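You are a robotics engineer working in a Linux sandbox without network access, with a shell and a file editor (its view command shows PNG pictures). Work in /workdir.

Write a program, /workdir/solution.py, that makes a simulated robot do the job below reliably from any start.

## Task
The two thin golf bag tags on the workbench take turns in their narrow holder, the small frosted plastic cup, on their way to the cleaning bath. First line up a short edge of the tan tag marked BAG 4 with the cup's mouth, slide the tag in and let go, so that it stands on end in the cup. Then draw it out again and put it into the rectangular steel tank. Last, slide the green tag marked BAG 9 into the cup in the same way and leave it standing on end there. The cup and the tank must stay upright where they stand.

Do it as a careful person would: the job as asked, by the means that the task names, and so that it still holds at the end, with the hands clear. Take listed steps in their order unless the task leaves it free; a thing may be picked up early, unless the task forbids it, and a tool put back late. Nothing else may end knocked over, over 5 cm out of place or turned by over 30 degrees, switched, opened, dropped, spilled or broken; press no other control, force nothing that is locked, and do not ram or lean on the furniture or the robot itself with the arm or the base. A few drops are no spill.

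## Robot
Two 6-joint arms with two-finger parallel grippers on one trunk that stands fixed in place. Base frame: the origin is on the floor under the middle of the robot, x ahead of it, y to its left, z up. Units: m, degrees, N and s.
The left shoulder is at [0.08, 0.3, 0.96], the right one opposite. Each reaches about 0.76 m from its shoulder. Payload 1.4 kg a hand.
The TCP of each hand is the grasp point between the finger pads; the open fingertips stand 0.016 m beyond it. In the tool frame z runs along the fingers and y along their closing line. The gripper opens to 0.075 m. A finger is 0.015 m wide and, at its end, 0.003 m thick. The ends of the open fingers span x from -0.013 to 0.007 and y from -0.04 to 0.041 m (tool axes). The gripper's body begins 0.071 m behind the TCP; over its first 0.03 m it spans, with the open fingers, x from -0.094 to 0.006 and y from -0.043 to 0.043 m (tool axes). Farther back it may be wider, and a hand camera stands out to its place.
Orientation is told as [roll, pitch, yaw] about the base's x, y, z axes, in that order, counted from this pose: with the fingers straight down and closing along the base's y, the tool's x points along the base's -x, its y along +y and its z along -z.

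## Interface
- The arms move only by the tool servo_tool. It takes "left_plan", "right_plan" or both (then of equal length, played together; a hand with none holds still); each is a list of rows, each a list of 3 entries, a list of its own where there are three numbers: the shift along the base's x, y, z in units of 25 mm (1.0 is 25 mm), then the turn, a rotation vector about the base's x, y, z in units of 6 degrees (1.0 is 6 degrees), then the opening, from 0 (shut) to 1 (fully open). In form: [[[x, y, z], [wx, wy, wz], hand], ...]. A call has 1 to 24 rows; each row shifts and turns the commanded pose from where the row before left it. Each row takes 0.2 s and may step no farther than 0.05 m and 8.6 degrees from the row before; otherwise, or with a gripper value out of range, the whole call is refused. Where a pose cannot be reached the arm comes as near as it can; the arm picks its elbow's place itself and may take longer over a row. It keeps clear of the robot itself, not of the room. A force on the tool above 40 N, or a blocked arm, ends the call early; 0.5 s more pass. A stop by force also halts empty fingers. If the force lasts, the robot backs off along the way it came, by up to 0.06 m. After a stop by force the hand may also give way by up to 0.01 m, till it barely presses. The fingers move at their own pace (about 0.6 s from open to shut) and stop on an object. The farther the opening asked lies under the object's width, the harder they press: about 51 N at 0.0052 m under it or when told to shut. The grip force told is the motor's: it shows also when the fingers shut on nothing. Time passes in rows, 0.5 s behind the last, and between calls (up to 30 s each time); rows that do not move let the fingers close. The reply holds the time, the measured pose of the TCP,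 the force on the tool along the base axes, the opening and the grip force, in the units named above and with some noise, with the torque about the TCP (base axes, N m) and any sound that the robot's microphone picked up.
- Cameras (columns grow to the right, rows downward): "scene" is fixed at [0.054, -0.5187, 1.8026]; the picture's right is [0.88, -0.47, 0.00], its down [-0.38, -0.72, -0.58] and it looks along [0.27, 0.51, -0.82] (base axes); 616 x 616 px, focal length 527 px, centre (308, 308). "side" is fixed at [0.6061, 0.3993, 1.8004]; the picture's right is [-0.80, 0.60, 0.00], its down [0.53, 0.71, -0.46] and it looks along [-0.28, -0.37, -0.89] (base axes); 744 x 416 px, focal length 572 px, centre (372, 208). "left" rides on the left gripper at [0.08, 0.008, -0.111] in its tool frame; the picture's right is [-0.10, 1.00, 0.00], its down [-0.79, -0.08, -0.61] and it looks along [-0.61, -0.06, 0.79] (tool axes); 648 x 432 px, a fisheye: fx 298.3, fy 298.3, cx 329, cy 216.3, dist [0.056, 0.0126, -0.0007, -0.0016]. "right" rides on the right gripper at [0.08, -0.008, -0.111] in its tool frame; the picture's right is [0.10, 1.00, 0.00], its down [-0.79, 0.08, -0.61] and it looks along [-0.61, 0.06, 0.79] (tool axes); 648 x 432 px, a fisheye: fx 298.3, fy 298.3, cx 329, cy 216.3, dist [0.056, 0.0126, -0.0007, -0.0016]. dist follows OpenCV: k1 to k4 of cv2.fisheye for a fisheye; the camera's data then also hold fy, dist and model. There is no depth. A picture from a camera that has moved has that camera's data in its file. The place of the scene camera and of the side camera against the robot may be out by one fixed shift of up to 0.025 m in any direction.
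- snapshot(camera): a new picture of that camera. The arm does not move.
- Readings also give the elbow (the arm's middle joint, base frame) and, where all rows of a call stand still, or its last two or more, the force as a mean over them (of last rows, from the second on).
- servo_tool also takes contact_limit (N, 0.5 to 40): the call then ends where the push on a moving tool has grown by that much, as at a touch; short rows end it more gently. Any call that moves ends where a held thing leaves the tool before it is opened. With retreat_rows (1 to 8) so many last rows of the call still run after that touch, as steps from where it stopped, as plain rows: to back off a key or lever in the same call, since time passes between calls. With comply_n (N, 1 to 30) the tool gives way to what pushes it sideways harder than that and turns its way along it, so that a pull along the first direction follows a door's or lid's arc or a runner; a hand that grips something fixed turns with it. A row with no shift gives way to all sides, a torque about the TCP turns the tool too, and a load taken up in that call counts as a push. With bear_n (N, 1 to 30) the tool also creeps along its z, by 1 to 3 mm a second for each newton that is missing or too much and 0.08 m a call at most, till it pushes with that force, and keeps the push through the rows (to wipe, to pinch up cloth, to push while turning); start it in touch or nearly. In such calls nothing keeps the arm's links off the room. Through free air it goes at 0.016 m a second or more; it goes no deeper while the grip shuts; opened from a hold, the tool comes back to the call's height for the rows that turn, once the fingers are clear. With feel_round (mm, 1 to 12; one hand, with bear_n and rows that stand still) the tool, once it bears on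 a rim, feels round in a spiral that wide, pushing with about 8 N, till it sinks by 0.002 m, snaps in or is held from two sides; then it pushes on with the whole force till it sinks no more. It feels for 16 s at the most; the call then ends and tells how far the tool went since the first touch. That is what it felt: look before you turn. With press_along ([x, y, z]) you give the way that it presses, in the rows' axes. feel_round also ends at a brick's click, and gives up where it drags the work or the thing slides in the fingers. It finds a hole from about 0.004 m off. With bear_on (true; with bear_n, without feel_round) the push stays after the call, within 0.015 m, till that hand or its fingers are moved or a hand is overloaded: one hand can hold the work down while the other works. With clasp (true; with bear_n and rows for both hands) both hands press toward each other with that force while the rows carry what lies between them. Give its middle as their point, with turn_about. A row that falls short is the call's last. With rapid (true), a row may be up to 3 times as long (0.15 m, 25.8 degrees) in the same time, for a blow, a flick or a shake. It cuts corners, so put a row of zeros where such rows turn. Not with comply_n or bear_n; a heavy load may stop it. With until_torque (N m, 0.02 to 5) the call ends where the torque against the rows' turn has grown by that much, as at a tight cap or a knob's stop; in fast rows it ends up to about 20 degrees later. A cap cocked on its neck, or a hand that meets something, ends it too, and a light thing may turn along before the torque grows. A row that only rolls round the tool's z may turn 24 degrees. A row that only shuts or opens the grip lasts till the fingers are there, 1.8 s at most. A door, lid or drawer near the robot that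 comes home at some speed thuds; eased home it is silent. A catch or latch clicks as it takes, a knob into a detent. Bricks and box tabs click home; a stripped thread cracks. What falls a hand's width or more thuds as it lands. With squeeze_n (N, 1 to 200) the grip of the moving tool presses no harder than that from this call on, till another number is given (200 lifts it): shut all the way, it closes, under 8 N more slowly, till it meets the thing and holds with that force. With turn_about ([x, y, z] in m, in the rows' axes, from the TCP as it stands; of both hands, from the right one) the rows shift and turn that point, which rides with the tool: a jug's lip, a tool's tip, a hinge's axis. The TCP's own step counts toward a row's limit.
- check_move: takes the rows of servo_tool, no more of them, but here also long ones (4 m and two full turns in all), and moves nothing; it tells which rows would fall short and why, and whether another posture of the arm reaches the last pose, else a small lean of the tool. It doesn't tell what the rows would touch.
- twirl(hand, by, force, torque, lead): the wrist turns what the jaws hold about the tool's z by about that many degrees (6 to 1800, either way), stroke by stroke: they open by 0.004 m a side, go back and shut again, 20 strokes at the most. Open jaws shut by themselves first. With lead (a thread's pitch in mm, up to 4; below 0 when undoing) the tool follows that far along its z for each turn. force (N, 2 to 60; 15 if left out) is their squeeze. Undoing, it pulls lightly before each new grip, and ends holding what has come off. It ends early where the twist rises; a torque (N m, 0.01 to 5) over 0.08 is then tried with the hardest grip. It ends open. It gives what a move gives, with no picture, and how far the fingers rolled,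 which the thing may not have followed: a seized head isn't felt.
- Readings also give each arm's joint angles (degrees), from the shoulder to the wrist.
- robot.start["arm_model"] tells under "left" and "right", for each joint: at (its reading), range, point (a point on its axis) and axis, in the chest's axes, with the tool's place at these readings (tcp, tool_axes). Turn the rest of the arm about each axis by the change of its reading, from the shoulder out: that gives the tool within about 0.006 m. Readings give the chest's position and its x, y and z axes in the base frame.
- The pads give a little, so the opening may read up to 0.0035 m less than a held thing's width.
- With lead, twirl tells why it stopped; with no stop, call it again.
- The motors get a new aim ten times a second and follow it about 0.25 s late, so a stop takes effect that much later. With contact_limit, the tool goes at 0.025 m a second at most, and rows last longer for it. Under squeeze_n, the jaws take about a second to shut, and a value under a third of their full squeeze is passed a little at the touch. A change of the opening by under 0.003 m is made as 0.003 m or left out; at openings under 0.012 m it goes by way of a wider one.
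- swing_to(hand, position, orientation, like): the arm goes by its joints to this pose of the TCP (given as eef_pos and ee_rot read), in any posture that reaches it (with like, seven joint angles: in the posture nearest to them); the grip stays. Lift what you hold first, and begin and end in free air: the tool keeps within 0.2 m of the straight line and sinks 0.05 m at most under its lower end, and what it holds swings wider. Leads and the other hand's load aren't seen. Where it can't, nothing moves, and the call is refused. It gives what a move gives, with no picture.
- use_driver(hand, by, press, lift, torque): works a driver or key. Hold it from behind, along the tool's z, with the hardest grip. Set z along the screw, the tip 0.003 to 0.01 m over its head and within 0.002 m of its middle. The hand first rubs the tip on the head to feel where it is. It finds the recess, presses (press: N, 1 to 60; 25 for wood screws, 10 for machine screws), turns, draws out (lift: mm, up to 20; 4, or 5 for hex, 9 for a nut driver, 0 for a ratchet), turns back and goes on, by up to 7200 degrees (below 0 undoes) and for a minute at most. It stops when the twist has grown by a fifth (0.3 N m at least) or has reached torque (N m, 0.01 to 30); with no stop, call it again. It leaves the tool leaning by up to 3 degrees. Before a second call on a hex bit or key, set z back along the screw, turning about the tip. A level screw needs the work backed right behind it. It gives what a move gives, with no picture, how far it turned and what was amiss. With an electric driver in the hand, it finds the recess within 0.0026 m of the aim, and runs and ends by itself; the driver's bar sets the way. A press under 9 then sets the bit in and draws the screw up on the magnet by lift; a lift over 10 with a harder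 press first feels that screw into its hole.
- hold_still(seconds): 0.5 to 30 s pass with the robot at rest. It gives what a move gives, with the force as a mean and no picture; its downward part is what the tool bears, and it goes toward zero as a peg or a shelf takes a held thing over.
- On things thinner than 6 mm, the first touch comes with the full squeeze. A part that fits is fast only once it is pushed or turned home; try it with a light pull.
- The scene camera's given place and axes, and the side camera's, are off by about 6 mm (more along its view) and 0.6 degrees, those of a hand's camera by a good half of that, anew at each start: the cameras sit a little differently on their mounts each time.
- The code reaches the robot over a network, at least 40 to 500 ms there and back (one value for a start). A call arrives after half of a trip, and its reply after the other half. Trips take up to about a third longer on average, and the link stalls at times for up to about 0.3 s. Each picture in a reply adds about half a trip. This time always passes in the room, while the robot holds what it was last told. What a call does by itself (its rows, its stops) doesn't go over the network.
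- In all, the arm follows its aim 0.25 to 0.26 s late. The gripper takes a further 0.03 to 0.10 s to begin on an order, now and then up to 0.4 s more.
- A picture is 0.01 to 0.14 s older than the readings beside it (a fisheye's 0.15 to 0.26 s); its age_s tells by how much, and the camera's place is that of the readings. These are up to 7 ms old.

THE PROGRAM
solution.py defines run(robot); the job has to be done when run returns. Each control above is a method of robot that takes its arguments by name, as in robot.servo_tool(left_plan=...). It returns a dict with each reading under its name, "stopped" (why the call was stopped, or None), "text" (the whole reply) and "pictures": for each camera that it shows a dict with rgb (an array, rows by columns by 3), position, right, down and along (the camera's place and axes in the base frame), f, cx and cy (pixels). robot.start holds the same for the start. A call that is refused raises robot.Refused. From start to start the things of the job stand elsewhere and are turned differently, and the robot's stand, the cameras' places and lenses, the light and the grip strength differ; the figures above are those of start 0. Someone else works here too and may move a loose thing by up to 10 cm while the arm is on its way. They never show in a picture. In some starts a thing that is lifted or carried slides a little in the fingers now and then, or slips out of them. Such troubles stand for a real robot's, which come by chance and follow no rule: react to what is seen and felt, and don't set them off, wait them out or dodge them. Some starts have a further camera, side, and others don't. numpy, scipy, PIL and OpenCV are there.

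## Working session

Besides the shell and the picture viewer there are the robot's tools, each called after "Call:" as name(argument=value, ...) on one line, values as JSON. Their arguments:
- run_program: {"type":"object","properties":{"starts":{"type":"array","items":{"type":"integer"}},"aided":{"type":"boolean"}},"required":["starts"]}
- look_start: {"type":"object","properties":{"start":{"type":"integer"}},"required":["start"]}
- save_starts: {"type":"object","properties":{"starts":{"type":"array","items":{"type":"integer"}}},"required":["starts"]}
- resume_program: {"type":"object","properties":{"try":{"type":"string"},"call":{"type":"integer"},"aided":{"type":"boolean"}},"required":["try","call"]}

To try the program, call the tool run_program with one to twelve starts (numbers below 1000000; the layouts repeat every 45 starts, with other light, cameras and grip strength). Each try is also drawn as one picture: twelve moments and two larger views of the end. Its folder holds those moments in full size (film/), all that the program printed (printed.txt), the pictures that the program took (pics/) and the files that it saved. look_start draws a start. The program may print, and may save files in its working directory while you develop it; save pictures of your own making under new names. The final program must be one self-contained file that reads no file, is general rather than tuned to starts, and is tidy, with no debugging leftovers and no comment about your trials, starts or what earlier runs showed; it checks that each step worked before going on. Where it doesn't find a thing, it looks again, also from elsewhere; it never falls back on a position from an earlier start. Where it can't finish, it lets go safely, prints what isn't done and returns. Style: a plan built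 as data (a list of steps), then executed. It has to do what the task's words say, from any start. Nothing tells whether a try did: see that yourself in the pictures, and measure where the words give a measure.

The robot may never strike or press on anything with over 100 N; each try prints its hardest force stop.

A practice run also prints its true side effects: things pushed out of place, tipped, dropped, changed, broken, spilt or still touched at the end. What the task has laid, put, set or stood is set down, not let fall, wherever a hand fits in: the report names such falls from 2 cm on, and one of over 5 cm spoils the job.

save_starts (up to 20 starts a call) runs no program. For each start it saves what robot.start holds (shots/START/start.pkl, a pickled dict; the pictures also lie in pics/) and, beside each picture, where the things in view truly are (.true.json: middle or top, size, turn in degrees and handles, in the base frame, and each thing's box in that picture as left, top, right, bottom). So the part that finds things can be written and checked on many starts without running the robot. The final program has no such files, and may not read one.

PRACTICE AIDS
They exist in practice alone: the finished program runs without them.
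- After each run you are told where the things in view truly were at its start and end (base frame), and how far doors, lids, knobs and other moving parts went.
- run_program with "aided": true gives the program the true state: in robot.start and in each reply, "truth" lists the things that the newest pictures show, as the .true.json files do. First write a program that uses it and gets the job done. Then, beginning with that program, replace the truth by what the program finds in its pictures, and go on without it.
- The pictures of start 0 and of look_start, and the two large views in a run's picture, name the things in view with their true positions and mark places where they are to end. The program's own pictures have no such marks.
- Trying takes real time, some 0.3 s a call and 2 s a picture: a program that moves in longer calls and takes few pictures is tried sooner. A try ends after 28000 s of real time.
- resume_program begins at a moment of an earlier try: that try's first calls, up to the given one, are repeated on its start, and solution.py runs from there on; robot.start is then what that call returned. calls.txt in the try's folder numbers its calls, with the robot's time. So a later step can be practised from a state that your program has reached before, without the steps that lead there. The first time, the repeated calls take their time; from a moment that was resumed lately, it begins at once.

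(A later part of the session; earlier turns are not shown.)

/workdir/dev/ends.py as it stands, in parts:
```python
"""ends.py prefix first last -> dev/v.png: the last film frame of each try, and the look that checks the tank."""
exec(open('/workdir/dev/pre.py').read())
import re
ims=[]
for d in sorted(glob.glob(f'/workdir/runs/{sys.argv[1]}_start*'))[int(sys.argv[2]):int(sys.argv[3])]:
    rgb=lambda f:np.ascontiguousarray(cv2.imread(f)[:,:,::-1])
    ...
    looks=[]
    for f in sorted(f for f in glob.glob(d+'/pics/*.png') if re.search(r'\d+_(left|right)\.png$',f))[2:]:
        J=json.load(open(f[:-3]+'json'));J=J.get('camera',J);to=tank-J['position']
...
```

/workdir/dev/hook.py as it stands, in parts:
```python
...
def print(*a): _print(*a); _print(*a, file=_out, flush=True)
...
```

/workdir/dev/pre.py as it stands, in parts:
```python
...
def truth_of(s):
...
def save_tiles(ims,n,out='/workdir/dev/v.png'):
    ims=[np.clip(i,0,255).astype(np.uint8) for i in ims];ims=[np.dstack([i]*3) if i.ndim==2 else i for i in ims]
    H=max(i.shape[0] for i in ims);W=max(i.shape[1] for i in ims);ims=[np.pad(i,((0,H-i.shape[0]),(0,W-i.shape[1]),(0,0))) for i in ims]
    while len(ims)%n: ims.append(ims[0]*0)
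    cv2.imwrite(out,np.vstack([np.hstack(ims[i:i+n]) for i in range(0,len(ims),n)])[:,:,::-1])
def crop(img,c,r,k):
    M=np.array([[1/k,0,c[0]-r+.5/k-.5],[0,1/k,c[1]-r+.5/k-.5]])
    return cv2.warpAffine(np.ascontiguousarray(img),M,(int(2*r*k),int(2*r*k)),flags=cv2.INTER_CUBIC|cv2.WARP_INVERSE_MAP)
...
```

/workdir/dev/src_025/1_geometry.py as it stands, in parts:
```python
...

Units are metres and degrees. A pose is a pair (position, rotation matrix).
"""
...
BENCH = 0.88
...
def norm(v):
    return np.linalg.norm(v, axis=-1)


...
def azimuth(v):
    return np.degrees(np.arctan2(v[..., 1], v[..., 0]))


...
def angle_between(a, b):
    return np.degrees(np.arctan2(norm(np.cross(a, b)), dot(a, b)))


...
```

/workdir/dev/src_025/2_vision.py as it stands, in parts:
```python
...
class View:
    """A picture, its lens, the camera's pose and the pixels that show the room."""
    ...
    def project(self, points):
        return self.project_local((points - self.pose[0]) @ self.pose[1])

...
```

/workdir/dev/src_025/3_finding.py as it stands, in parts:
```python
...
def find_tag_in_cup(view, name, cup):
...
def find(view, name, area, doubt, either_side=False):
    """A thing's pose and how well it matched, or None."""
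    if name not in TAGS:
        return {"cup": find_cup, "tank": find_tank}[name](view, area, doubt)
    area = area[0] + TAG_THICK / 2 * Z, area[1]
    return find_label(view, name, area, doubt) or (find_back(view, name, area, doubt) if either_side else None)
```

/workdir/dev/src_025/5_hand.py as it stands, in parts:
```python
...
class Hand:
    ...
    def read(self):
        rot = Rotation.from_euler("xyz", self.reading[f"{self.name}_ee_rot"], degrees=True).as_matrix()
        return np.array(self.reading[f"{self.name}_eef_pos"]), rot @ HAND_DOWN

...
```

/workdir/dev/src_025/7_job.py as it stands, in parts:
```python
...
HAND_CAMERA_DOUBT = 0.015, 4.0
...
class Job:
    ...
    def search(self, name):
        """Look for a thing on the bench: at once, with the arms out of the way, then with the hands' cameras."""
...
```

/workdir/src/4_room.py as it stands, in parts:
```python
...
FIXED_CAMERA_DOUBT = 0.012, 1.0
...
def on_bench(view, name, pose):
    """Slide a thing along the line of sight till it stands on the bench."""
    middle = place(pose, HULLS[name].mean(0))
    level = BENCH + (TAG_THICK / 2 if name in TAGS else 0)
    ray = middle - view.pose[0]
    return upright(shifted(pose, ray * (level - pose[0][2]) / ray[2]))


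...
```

View /workdir/dev/v0.png

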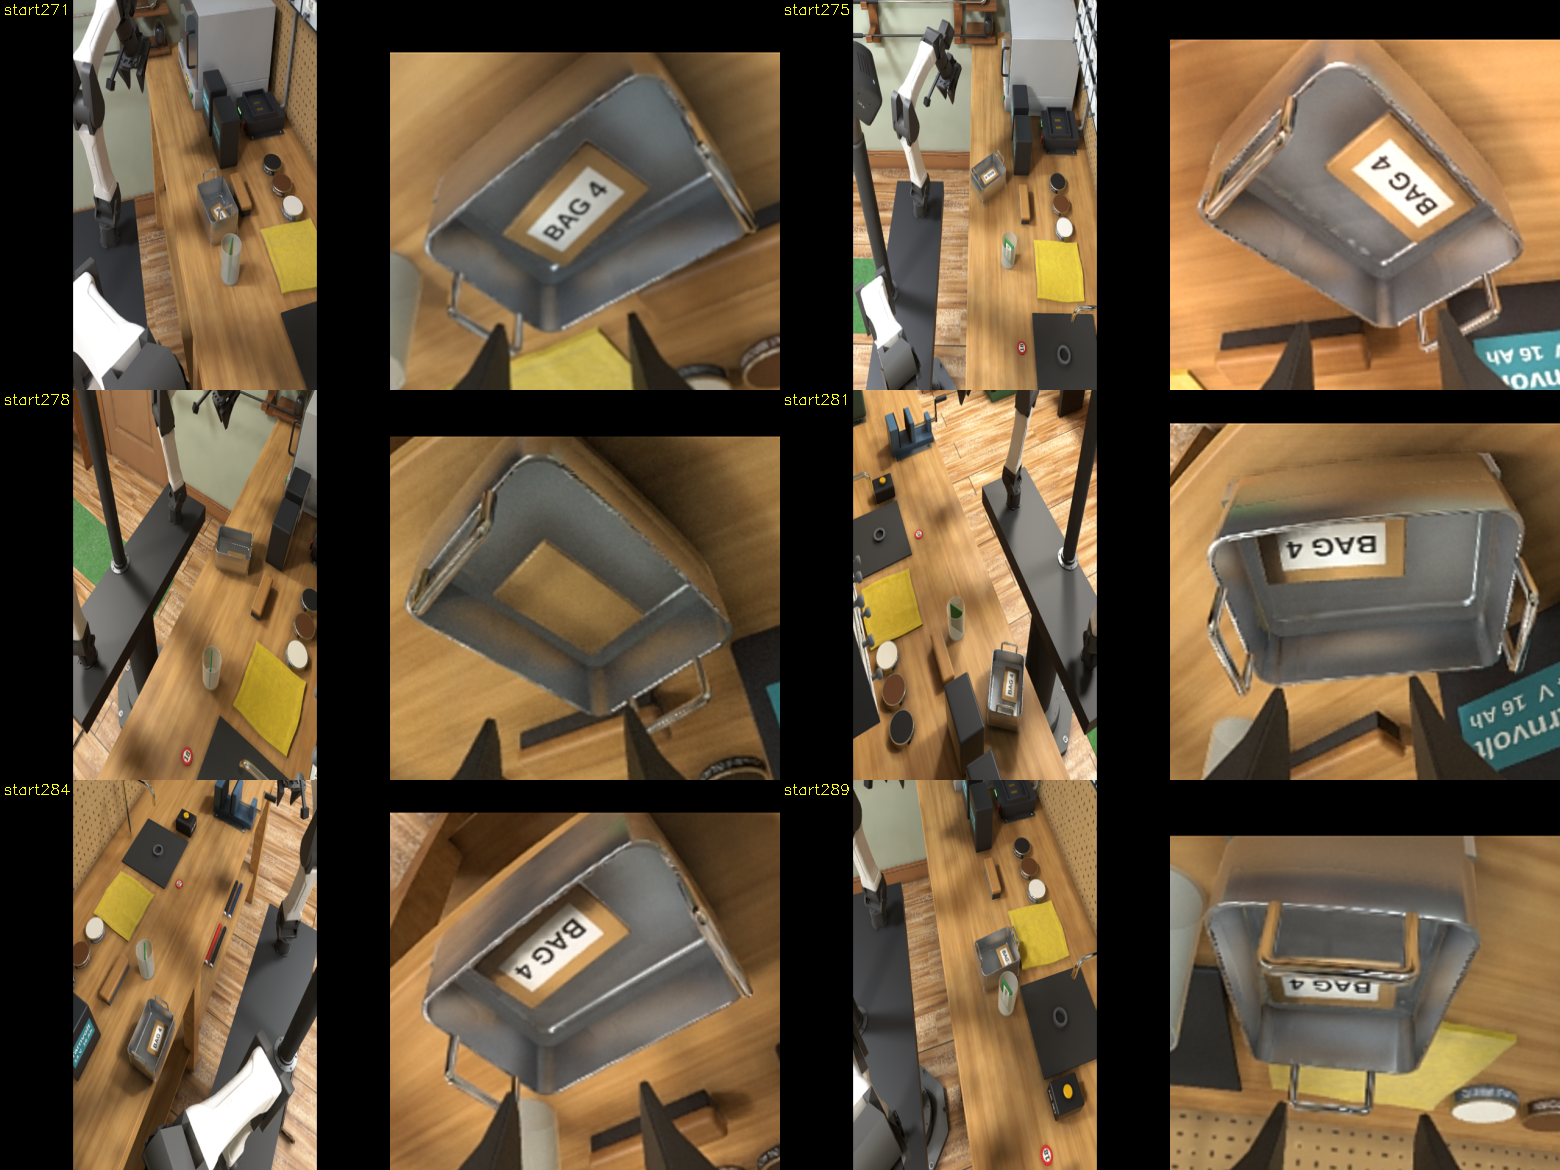

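View /workdir/dev/v1.png

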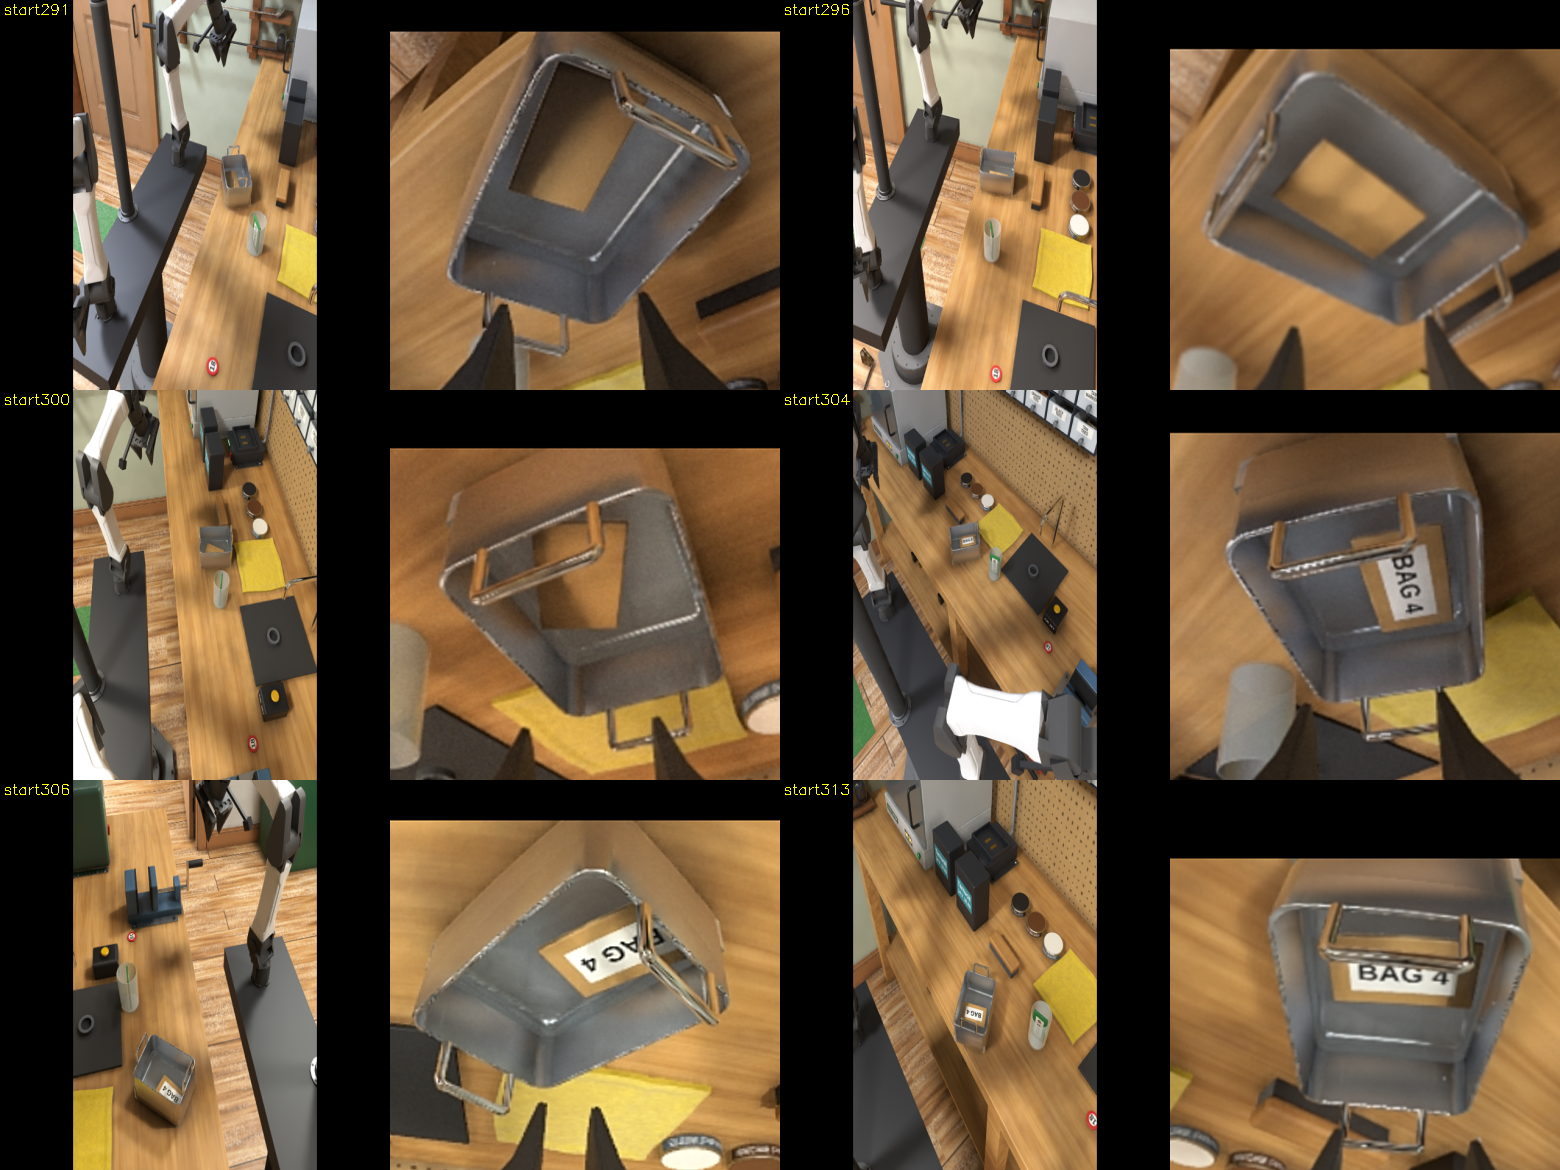

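```bash
cd /workdir && cat dev/pre.py; sed -n 1,30p runs/026_start275/calls.txt | cut -c1-160; ls runs/026_start275/pics | grep png | head -30; cmp solution.py runs/026_start275/solution.py && echo same
```

```text
import pickle,time,json,glob,sys,os
for f in sorted(glob.glob('/workdir/src/*.py')): exec(compile(open(f).read(),f,'exec'))
np.set_printoptions(precision=3,suppress=True,linewidth=200)
def truth_of(s):
    st=pickle.load(open(f'/workdir/shots/{s}/start.pkl','rb'));T={'other':{}}
    for f in sorted(glob.glob(f'/workdir/shots/{s}/pics/*.true.json')):
        th=json.load(open(f))['things']
        for t in th:
            if t['name']=='bag tag' and 'scene' in f:
                l,tp,r,b=t['box'];im=st['pictures']['scene']['rgb'][max(tp,0):b,max(l,0):r].astype(int)
                g=((im[...,1]>im[...,0]+15)).mean()
                T['green' if g>.05 else 'tan']=(np.array(t['centre']),t['yaw'])
            elif t['name']=='dosing cup': T["cup"]=(np.array(t["top"])-FLOOR*Z,0)
            elif t['name']=='ultrasonic pot': T['tank']=(np.array(t['top']),t['yaw'])
            elif 'centre' in t and t['name'] not in('bag tag','clear dosing cup','lift-out tank of the ultrasonic bath'): T['other'][t['name']+str(t['centre'][1])]=t
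    return st,T
def save_tiles(ims,n,out='/workdir/dev/v.png'):
    ims=[np.clip(i,0,255).astype(np.uint8) for i in ims];ims=[np.dstack([i]*3) if i.ndim==2 else i for i in ims]
    H=max(i.shape[0] for i in ims);W=max(i.shape[1] for i in ims);ims=[np.pad(i,((0,H-i.shape[0]),(0,W-i.shape[1]),(0,0))) for i in ims]
    while len(ims)%n: ims.append(ims[0]*0)
    cv2.imwrite(out,np.vstack([np.hstack(ims[i:i+n]) for i in range(0,len(ims),n)])[:,:,::-1])
def crop(img,c,r,k):
    M=np.array([[1/k,0,c[0]-r+.5/k-.5],[0,1/k,c[1]-r+.5/k-.5]])
    return cv2.warpAffine(np.ascontiguousarray(img),M,(int(2*r*k),int(2*r*k)),flags=cv2.INTER_CUBIC|cv2.WARP_INVERSE_MAP)
def overlay(view,items,k=2,gamma=1):
    im=cv2.resize((255*(view.picture['rgb']/255.)**gamma).astype(np.uint8),None,fx=k,fy=k,interpolation=cv2.INTER_CUBIC)
    for pts,col in items:
        for u in view.project(np.asarray(pts).reshape(-1,3)):
            if abs(u).max()<5000: cv2.circle(im,tuple(((u+.5)*k-.5).round().astype(int)),1,col,-1)
    return im
class Replay:
    """Serves a logged run to the classes, for looking at its pictures."""
    def __init__(s,run):
        s.log=pickle.load(open(run+'/log.pkl','rb'));s.start=s.log[0][2]
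    def hand_view(s,i):
        cam=s.log[i][1]['camera'];h=Hand(s,None,cam)
        h.reading=[r for n,k,r in s.log[:i] if cam+'_eef_pos' in r][-1]
        s.snapshot=lambda camera:s.log[i][2]
        return h,h.look()
def cup_view(run,i):
    rp=Replay(run);h,v=rp.hand_view(i)
    ray=v.pose[1]@unit(np.array([0,-.38,1]));c=v.pose[0]+ray*(BENCH+.05-v.pose[0][2])/ray[2];c[2]=BENCH
    c=np.clip(c,h.pose[0]-.15,h.pose[0]+.15);c[2]=BENCH
    f=find(v,'cup',(c,(.14,.14)),(.015,4))
    return h,v,f and h.level(f[0],v)
class Case:
    """A look of a run, with the program's state at that time."""
    _cache={}
    def __init__(s,run,i):
        if run not in s._cache:
            s._cache.clear();s._cache[run]=[pickle.load(open(f'/workdir/runs/{run}/{f}.pkl','rb')) for f in('log','states')]
        s.log,S=s._cache[run];st=S[i];s.__dict__.update(st);s.name=f'{run}:{i}'
        h=s.h=Hand.__new__(Hand);h.__dict__.update(name=st['hand'],reading=st['reading'],offsets=st['offsets'],sightings=[],mount=st['mount'],mount_match=1,tag=st['tag'],grip=st["grip"],robot=s,room=type("R",(),{"overturned":set()}))
        s.truth=s.log[i][2].get('truth');s.i=i
    def snapshot(s,camera): return s.log[s.i][2]
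    def view(s):
        try: return s.h.look()
        except Trouble:
            t=Hand.track;Hand.track=lambda *a:None;v=s.h.look();Hand.track=t;return v
def cases(pattern,pred):
    for d in sorted(glob.glob('/workdir/runs/'+pattern)):
        if os.path.exists(d+'/states.pkl'):
            for i,st in pickle.load(open(d+'/states.pkl','rb')).items():
                if pred(st): yield Case(os.path.basename(d),i)
def case_list(specs): return [Case(a.split(':')[0],int(i)) for a in specs for i in a.split(':')[1].split(',')]
1 12.2 s servo_tool
2 14.4 s servo_tool
3 14.7 s snapshot
4 15.1 s snapshot
5 16.9 s snapshot
6 20.5 s servo_tool
7 20.8 s snapshot
8 23.2 s servo_tool
9 23.5 s snapshot
10 23.9 s snapshot
11 29.4 s servo_tool
12 29.6 s snapshot
13 30.0 s snapshot
14 32.3 s snapshot
15 35.6 s servo_tool
16 35.9 s snapshot
17 38.5 s servo_tool
18 39.7 s servo_tool
19 40.0 s snapshot
20 41.6 s servo_tool
21 42.8 s servo_tool
22 43.1 s snapshot
23 44.8 s servo_tool
24 46.3 s servo_tool
25 48.1 s servo_tool
26 48.3 s snapshot
27 54.1 s servo_tool
28 54.4 s snapshot
29 56.3 s servo_tool
30 57.5 s servo_tool
000_left.png
000_right.png
000_scene.png
000_side.png
004_scene.png
005_side.png
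006_left.png
009_left.png
011_scene.png
012_side.png
015_scene.png
016_side.png
017_left.png
020_left.png
023_left.png
027_left.png
032_left.png
035_left.png
042_scene.png
043_side.png
044_left.png
047_left.png
049_left.png
053_left.png
058_left.png
059_scene.png
060_side.png
061_left.png
066_left.png
071_left.png
same
```

```bash
cd /workdir && cat > dev/mid.py <<'E'
"""mid.py prefix -> dev/v.png: the last film-independent fixed-camera look in which the tan tag stands alone in the cup."""
exec(open('/workdir/dev/pre.py').read())
import re
rgb=lambda f:np.ascontiguousarray(cv2.imread(f)[:,:,::-1])
ims=[]
for d in sorted(glob.glob(f'/workdir/runs/{sys.argv[1]}_start*')):
    st,T=truth_of(int(d.split('start')[-1])%45);cup=T['cup'][0]+.06*Z
    fs=sorted(glob.glob(d+'/pics/*.png'))
    got=None
    for k,f in enumerate(fs[4:],4):
        if not re.search(r'\d+_(left|right)\.png$',f) or not re.search('scene|side',fs[k-1]): continue
        J=json.load(open(f[:-3]+'json'));J=J.get('camera',J);to=cup-J['position']
        off=angle_between(to,np.array(J['along'])-.38*np.array(J['down']))
        if not(.2<norm(to)<.42 and off<14): continue
        v=View({**J,'rgb':rgb(f)})
        c=find(v,'cup',(T['cup'][0],(.06,.06)),HAND_CAMERA_DOUBT)
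        if c and find_tag_in_cup(v,'tan',c[0]):
            got=crop(v.picture['rgb'],v.project(c[0][0]+.06*Z),110,1.6);break
    if got is None: got=np.zeros((352,352,3),np.uint8)
    cv2.putText(got,d.split('_')[-1]+' '+os.path.basename(f),(3,14),0,.5,(255,255,0),1);ims.append(got)
save_tiles(ims,4)
E
time python dev/mid.py 026 && cp dev/v.png dev/v0.png
cat > dev/moved.py <<'E'
exec(open('/workdir/dev/pre.py').read())
import re
rgb=lambda f:np.ascontiguousarray(cv2.imread(f)[:,:,::-1])
for s,name in((275,'tan'),(281,'tan'),(296,'tan'),(313,'green'),(271,'green'),(278,'tan')):
    d=f'/workdir/runs/026_start{s}';st,T=truth_of(s%45);out=[]
    for f in sorted(glob.glob(d+'/pics/*_scene.png')):
        J=json.load(open(f[:-3]+'json'));J=J.get('camera',J);v=View({**J,'rgb':rgb(f)})
        r=find(v,name,(np.append(T[name][0][:2],BENCH),(.2,.25)),FIXED_CAMERA_DOUBT)
        if r:
            p=on_bench(v,name,r[0]);out.append(f"{os.path.basename(f)[:3]}:{p[0][0]:.3f},{p[0][1]:.3f},{azimuth(p[1][:,0])%180:.0f}")
    print(s,name,' '.join(out))
E
python dev/moved.py
```

```text
275 tan 000:0.391,0.100,4 004:0.392,0.100,4 015:0.379,0.185,8 042:0.432,0.208,46
281 tan 000:0.354,-0.113,125 004:0.354,-0.113,125 015:0.359,-0.050,133 019:0.359,-0.050,133 037:0.346,-0.076,136
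296 tan 000:0.496,-0.200,179 006:0.496,-0.200,179 016:0.421,-0.215,178 020:0.421,-0.215,178 047:0.445,-0.241,75
313 green 000:0.569,-0.186,4 080:0.569,-0.186,4 105:0.569,-0.186,4 123:0.569,-0.186,4 149:0.487,-0.192,135 160:0.470,-0.095,135 182:0.485,-0.189,120 198:0.497,-0.183,120
271 green 000:0.489,-0.116,131 004:0.489,-0.116,131 022:0.489,-0.116,131 050:0.489,-0.116,131 058:0.489,-0.116,131 083:0.489,-0.116,131 103:0.489,-0.116,131 107:0.489,-0.116,131 131:0.428,-0.074,15 146:0.425,-0.072,15 150:0.425,-0.072,15
278 tan 000:0.368,-0.063,12 004:0.368,-0.063,12 019:0.360,-0.047,11 025:0.388,-0.123,50 033:0.388,-0.123,50 059:0.389,-0.182,75 075:0.375,-0.168,75
real	0m28.969s
user	0m26.661s
sys	0m2.502s
```

View /workdir/dev/v0.png

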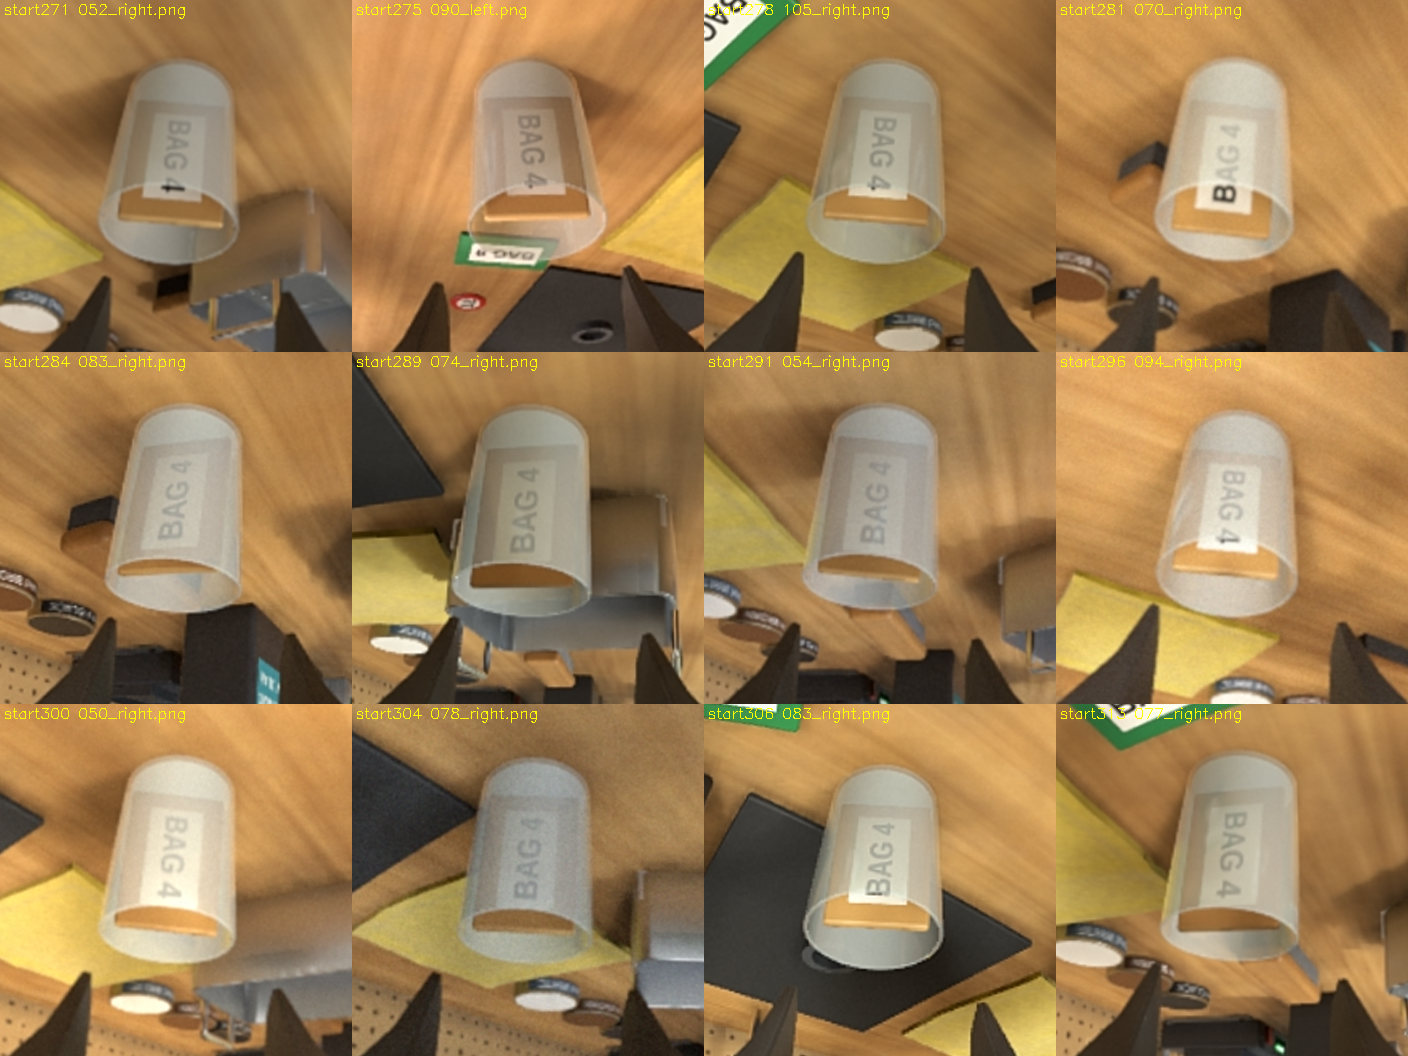

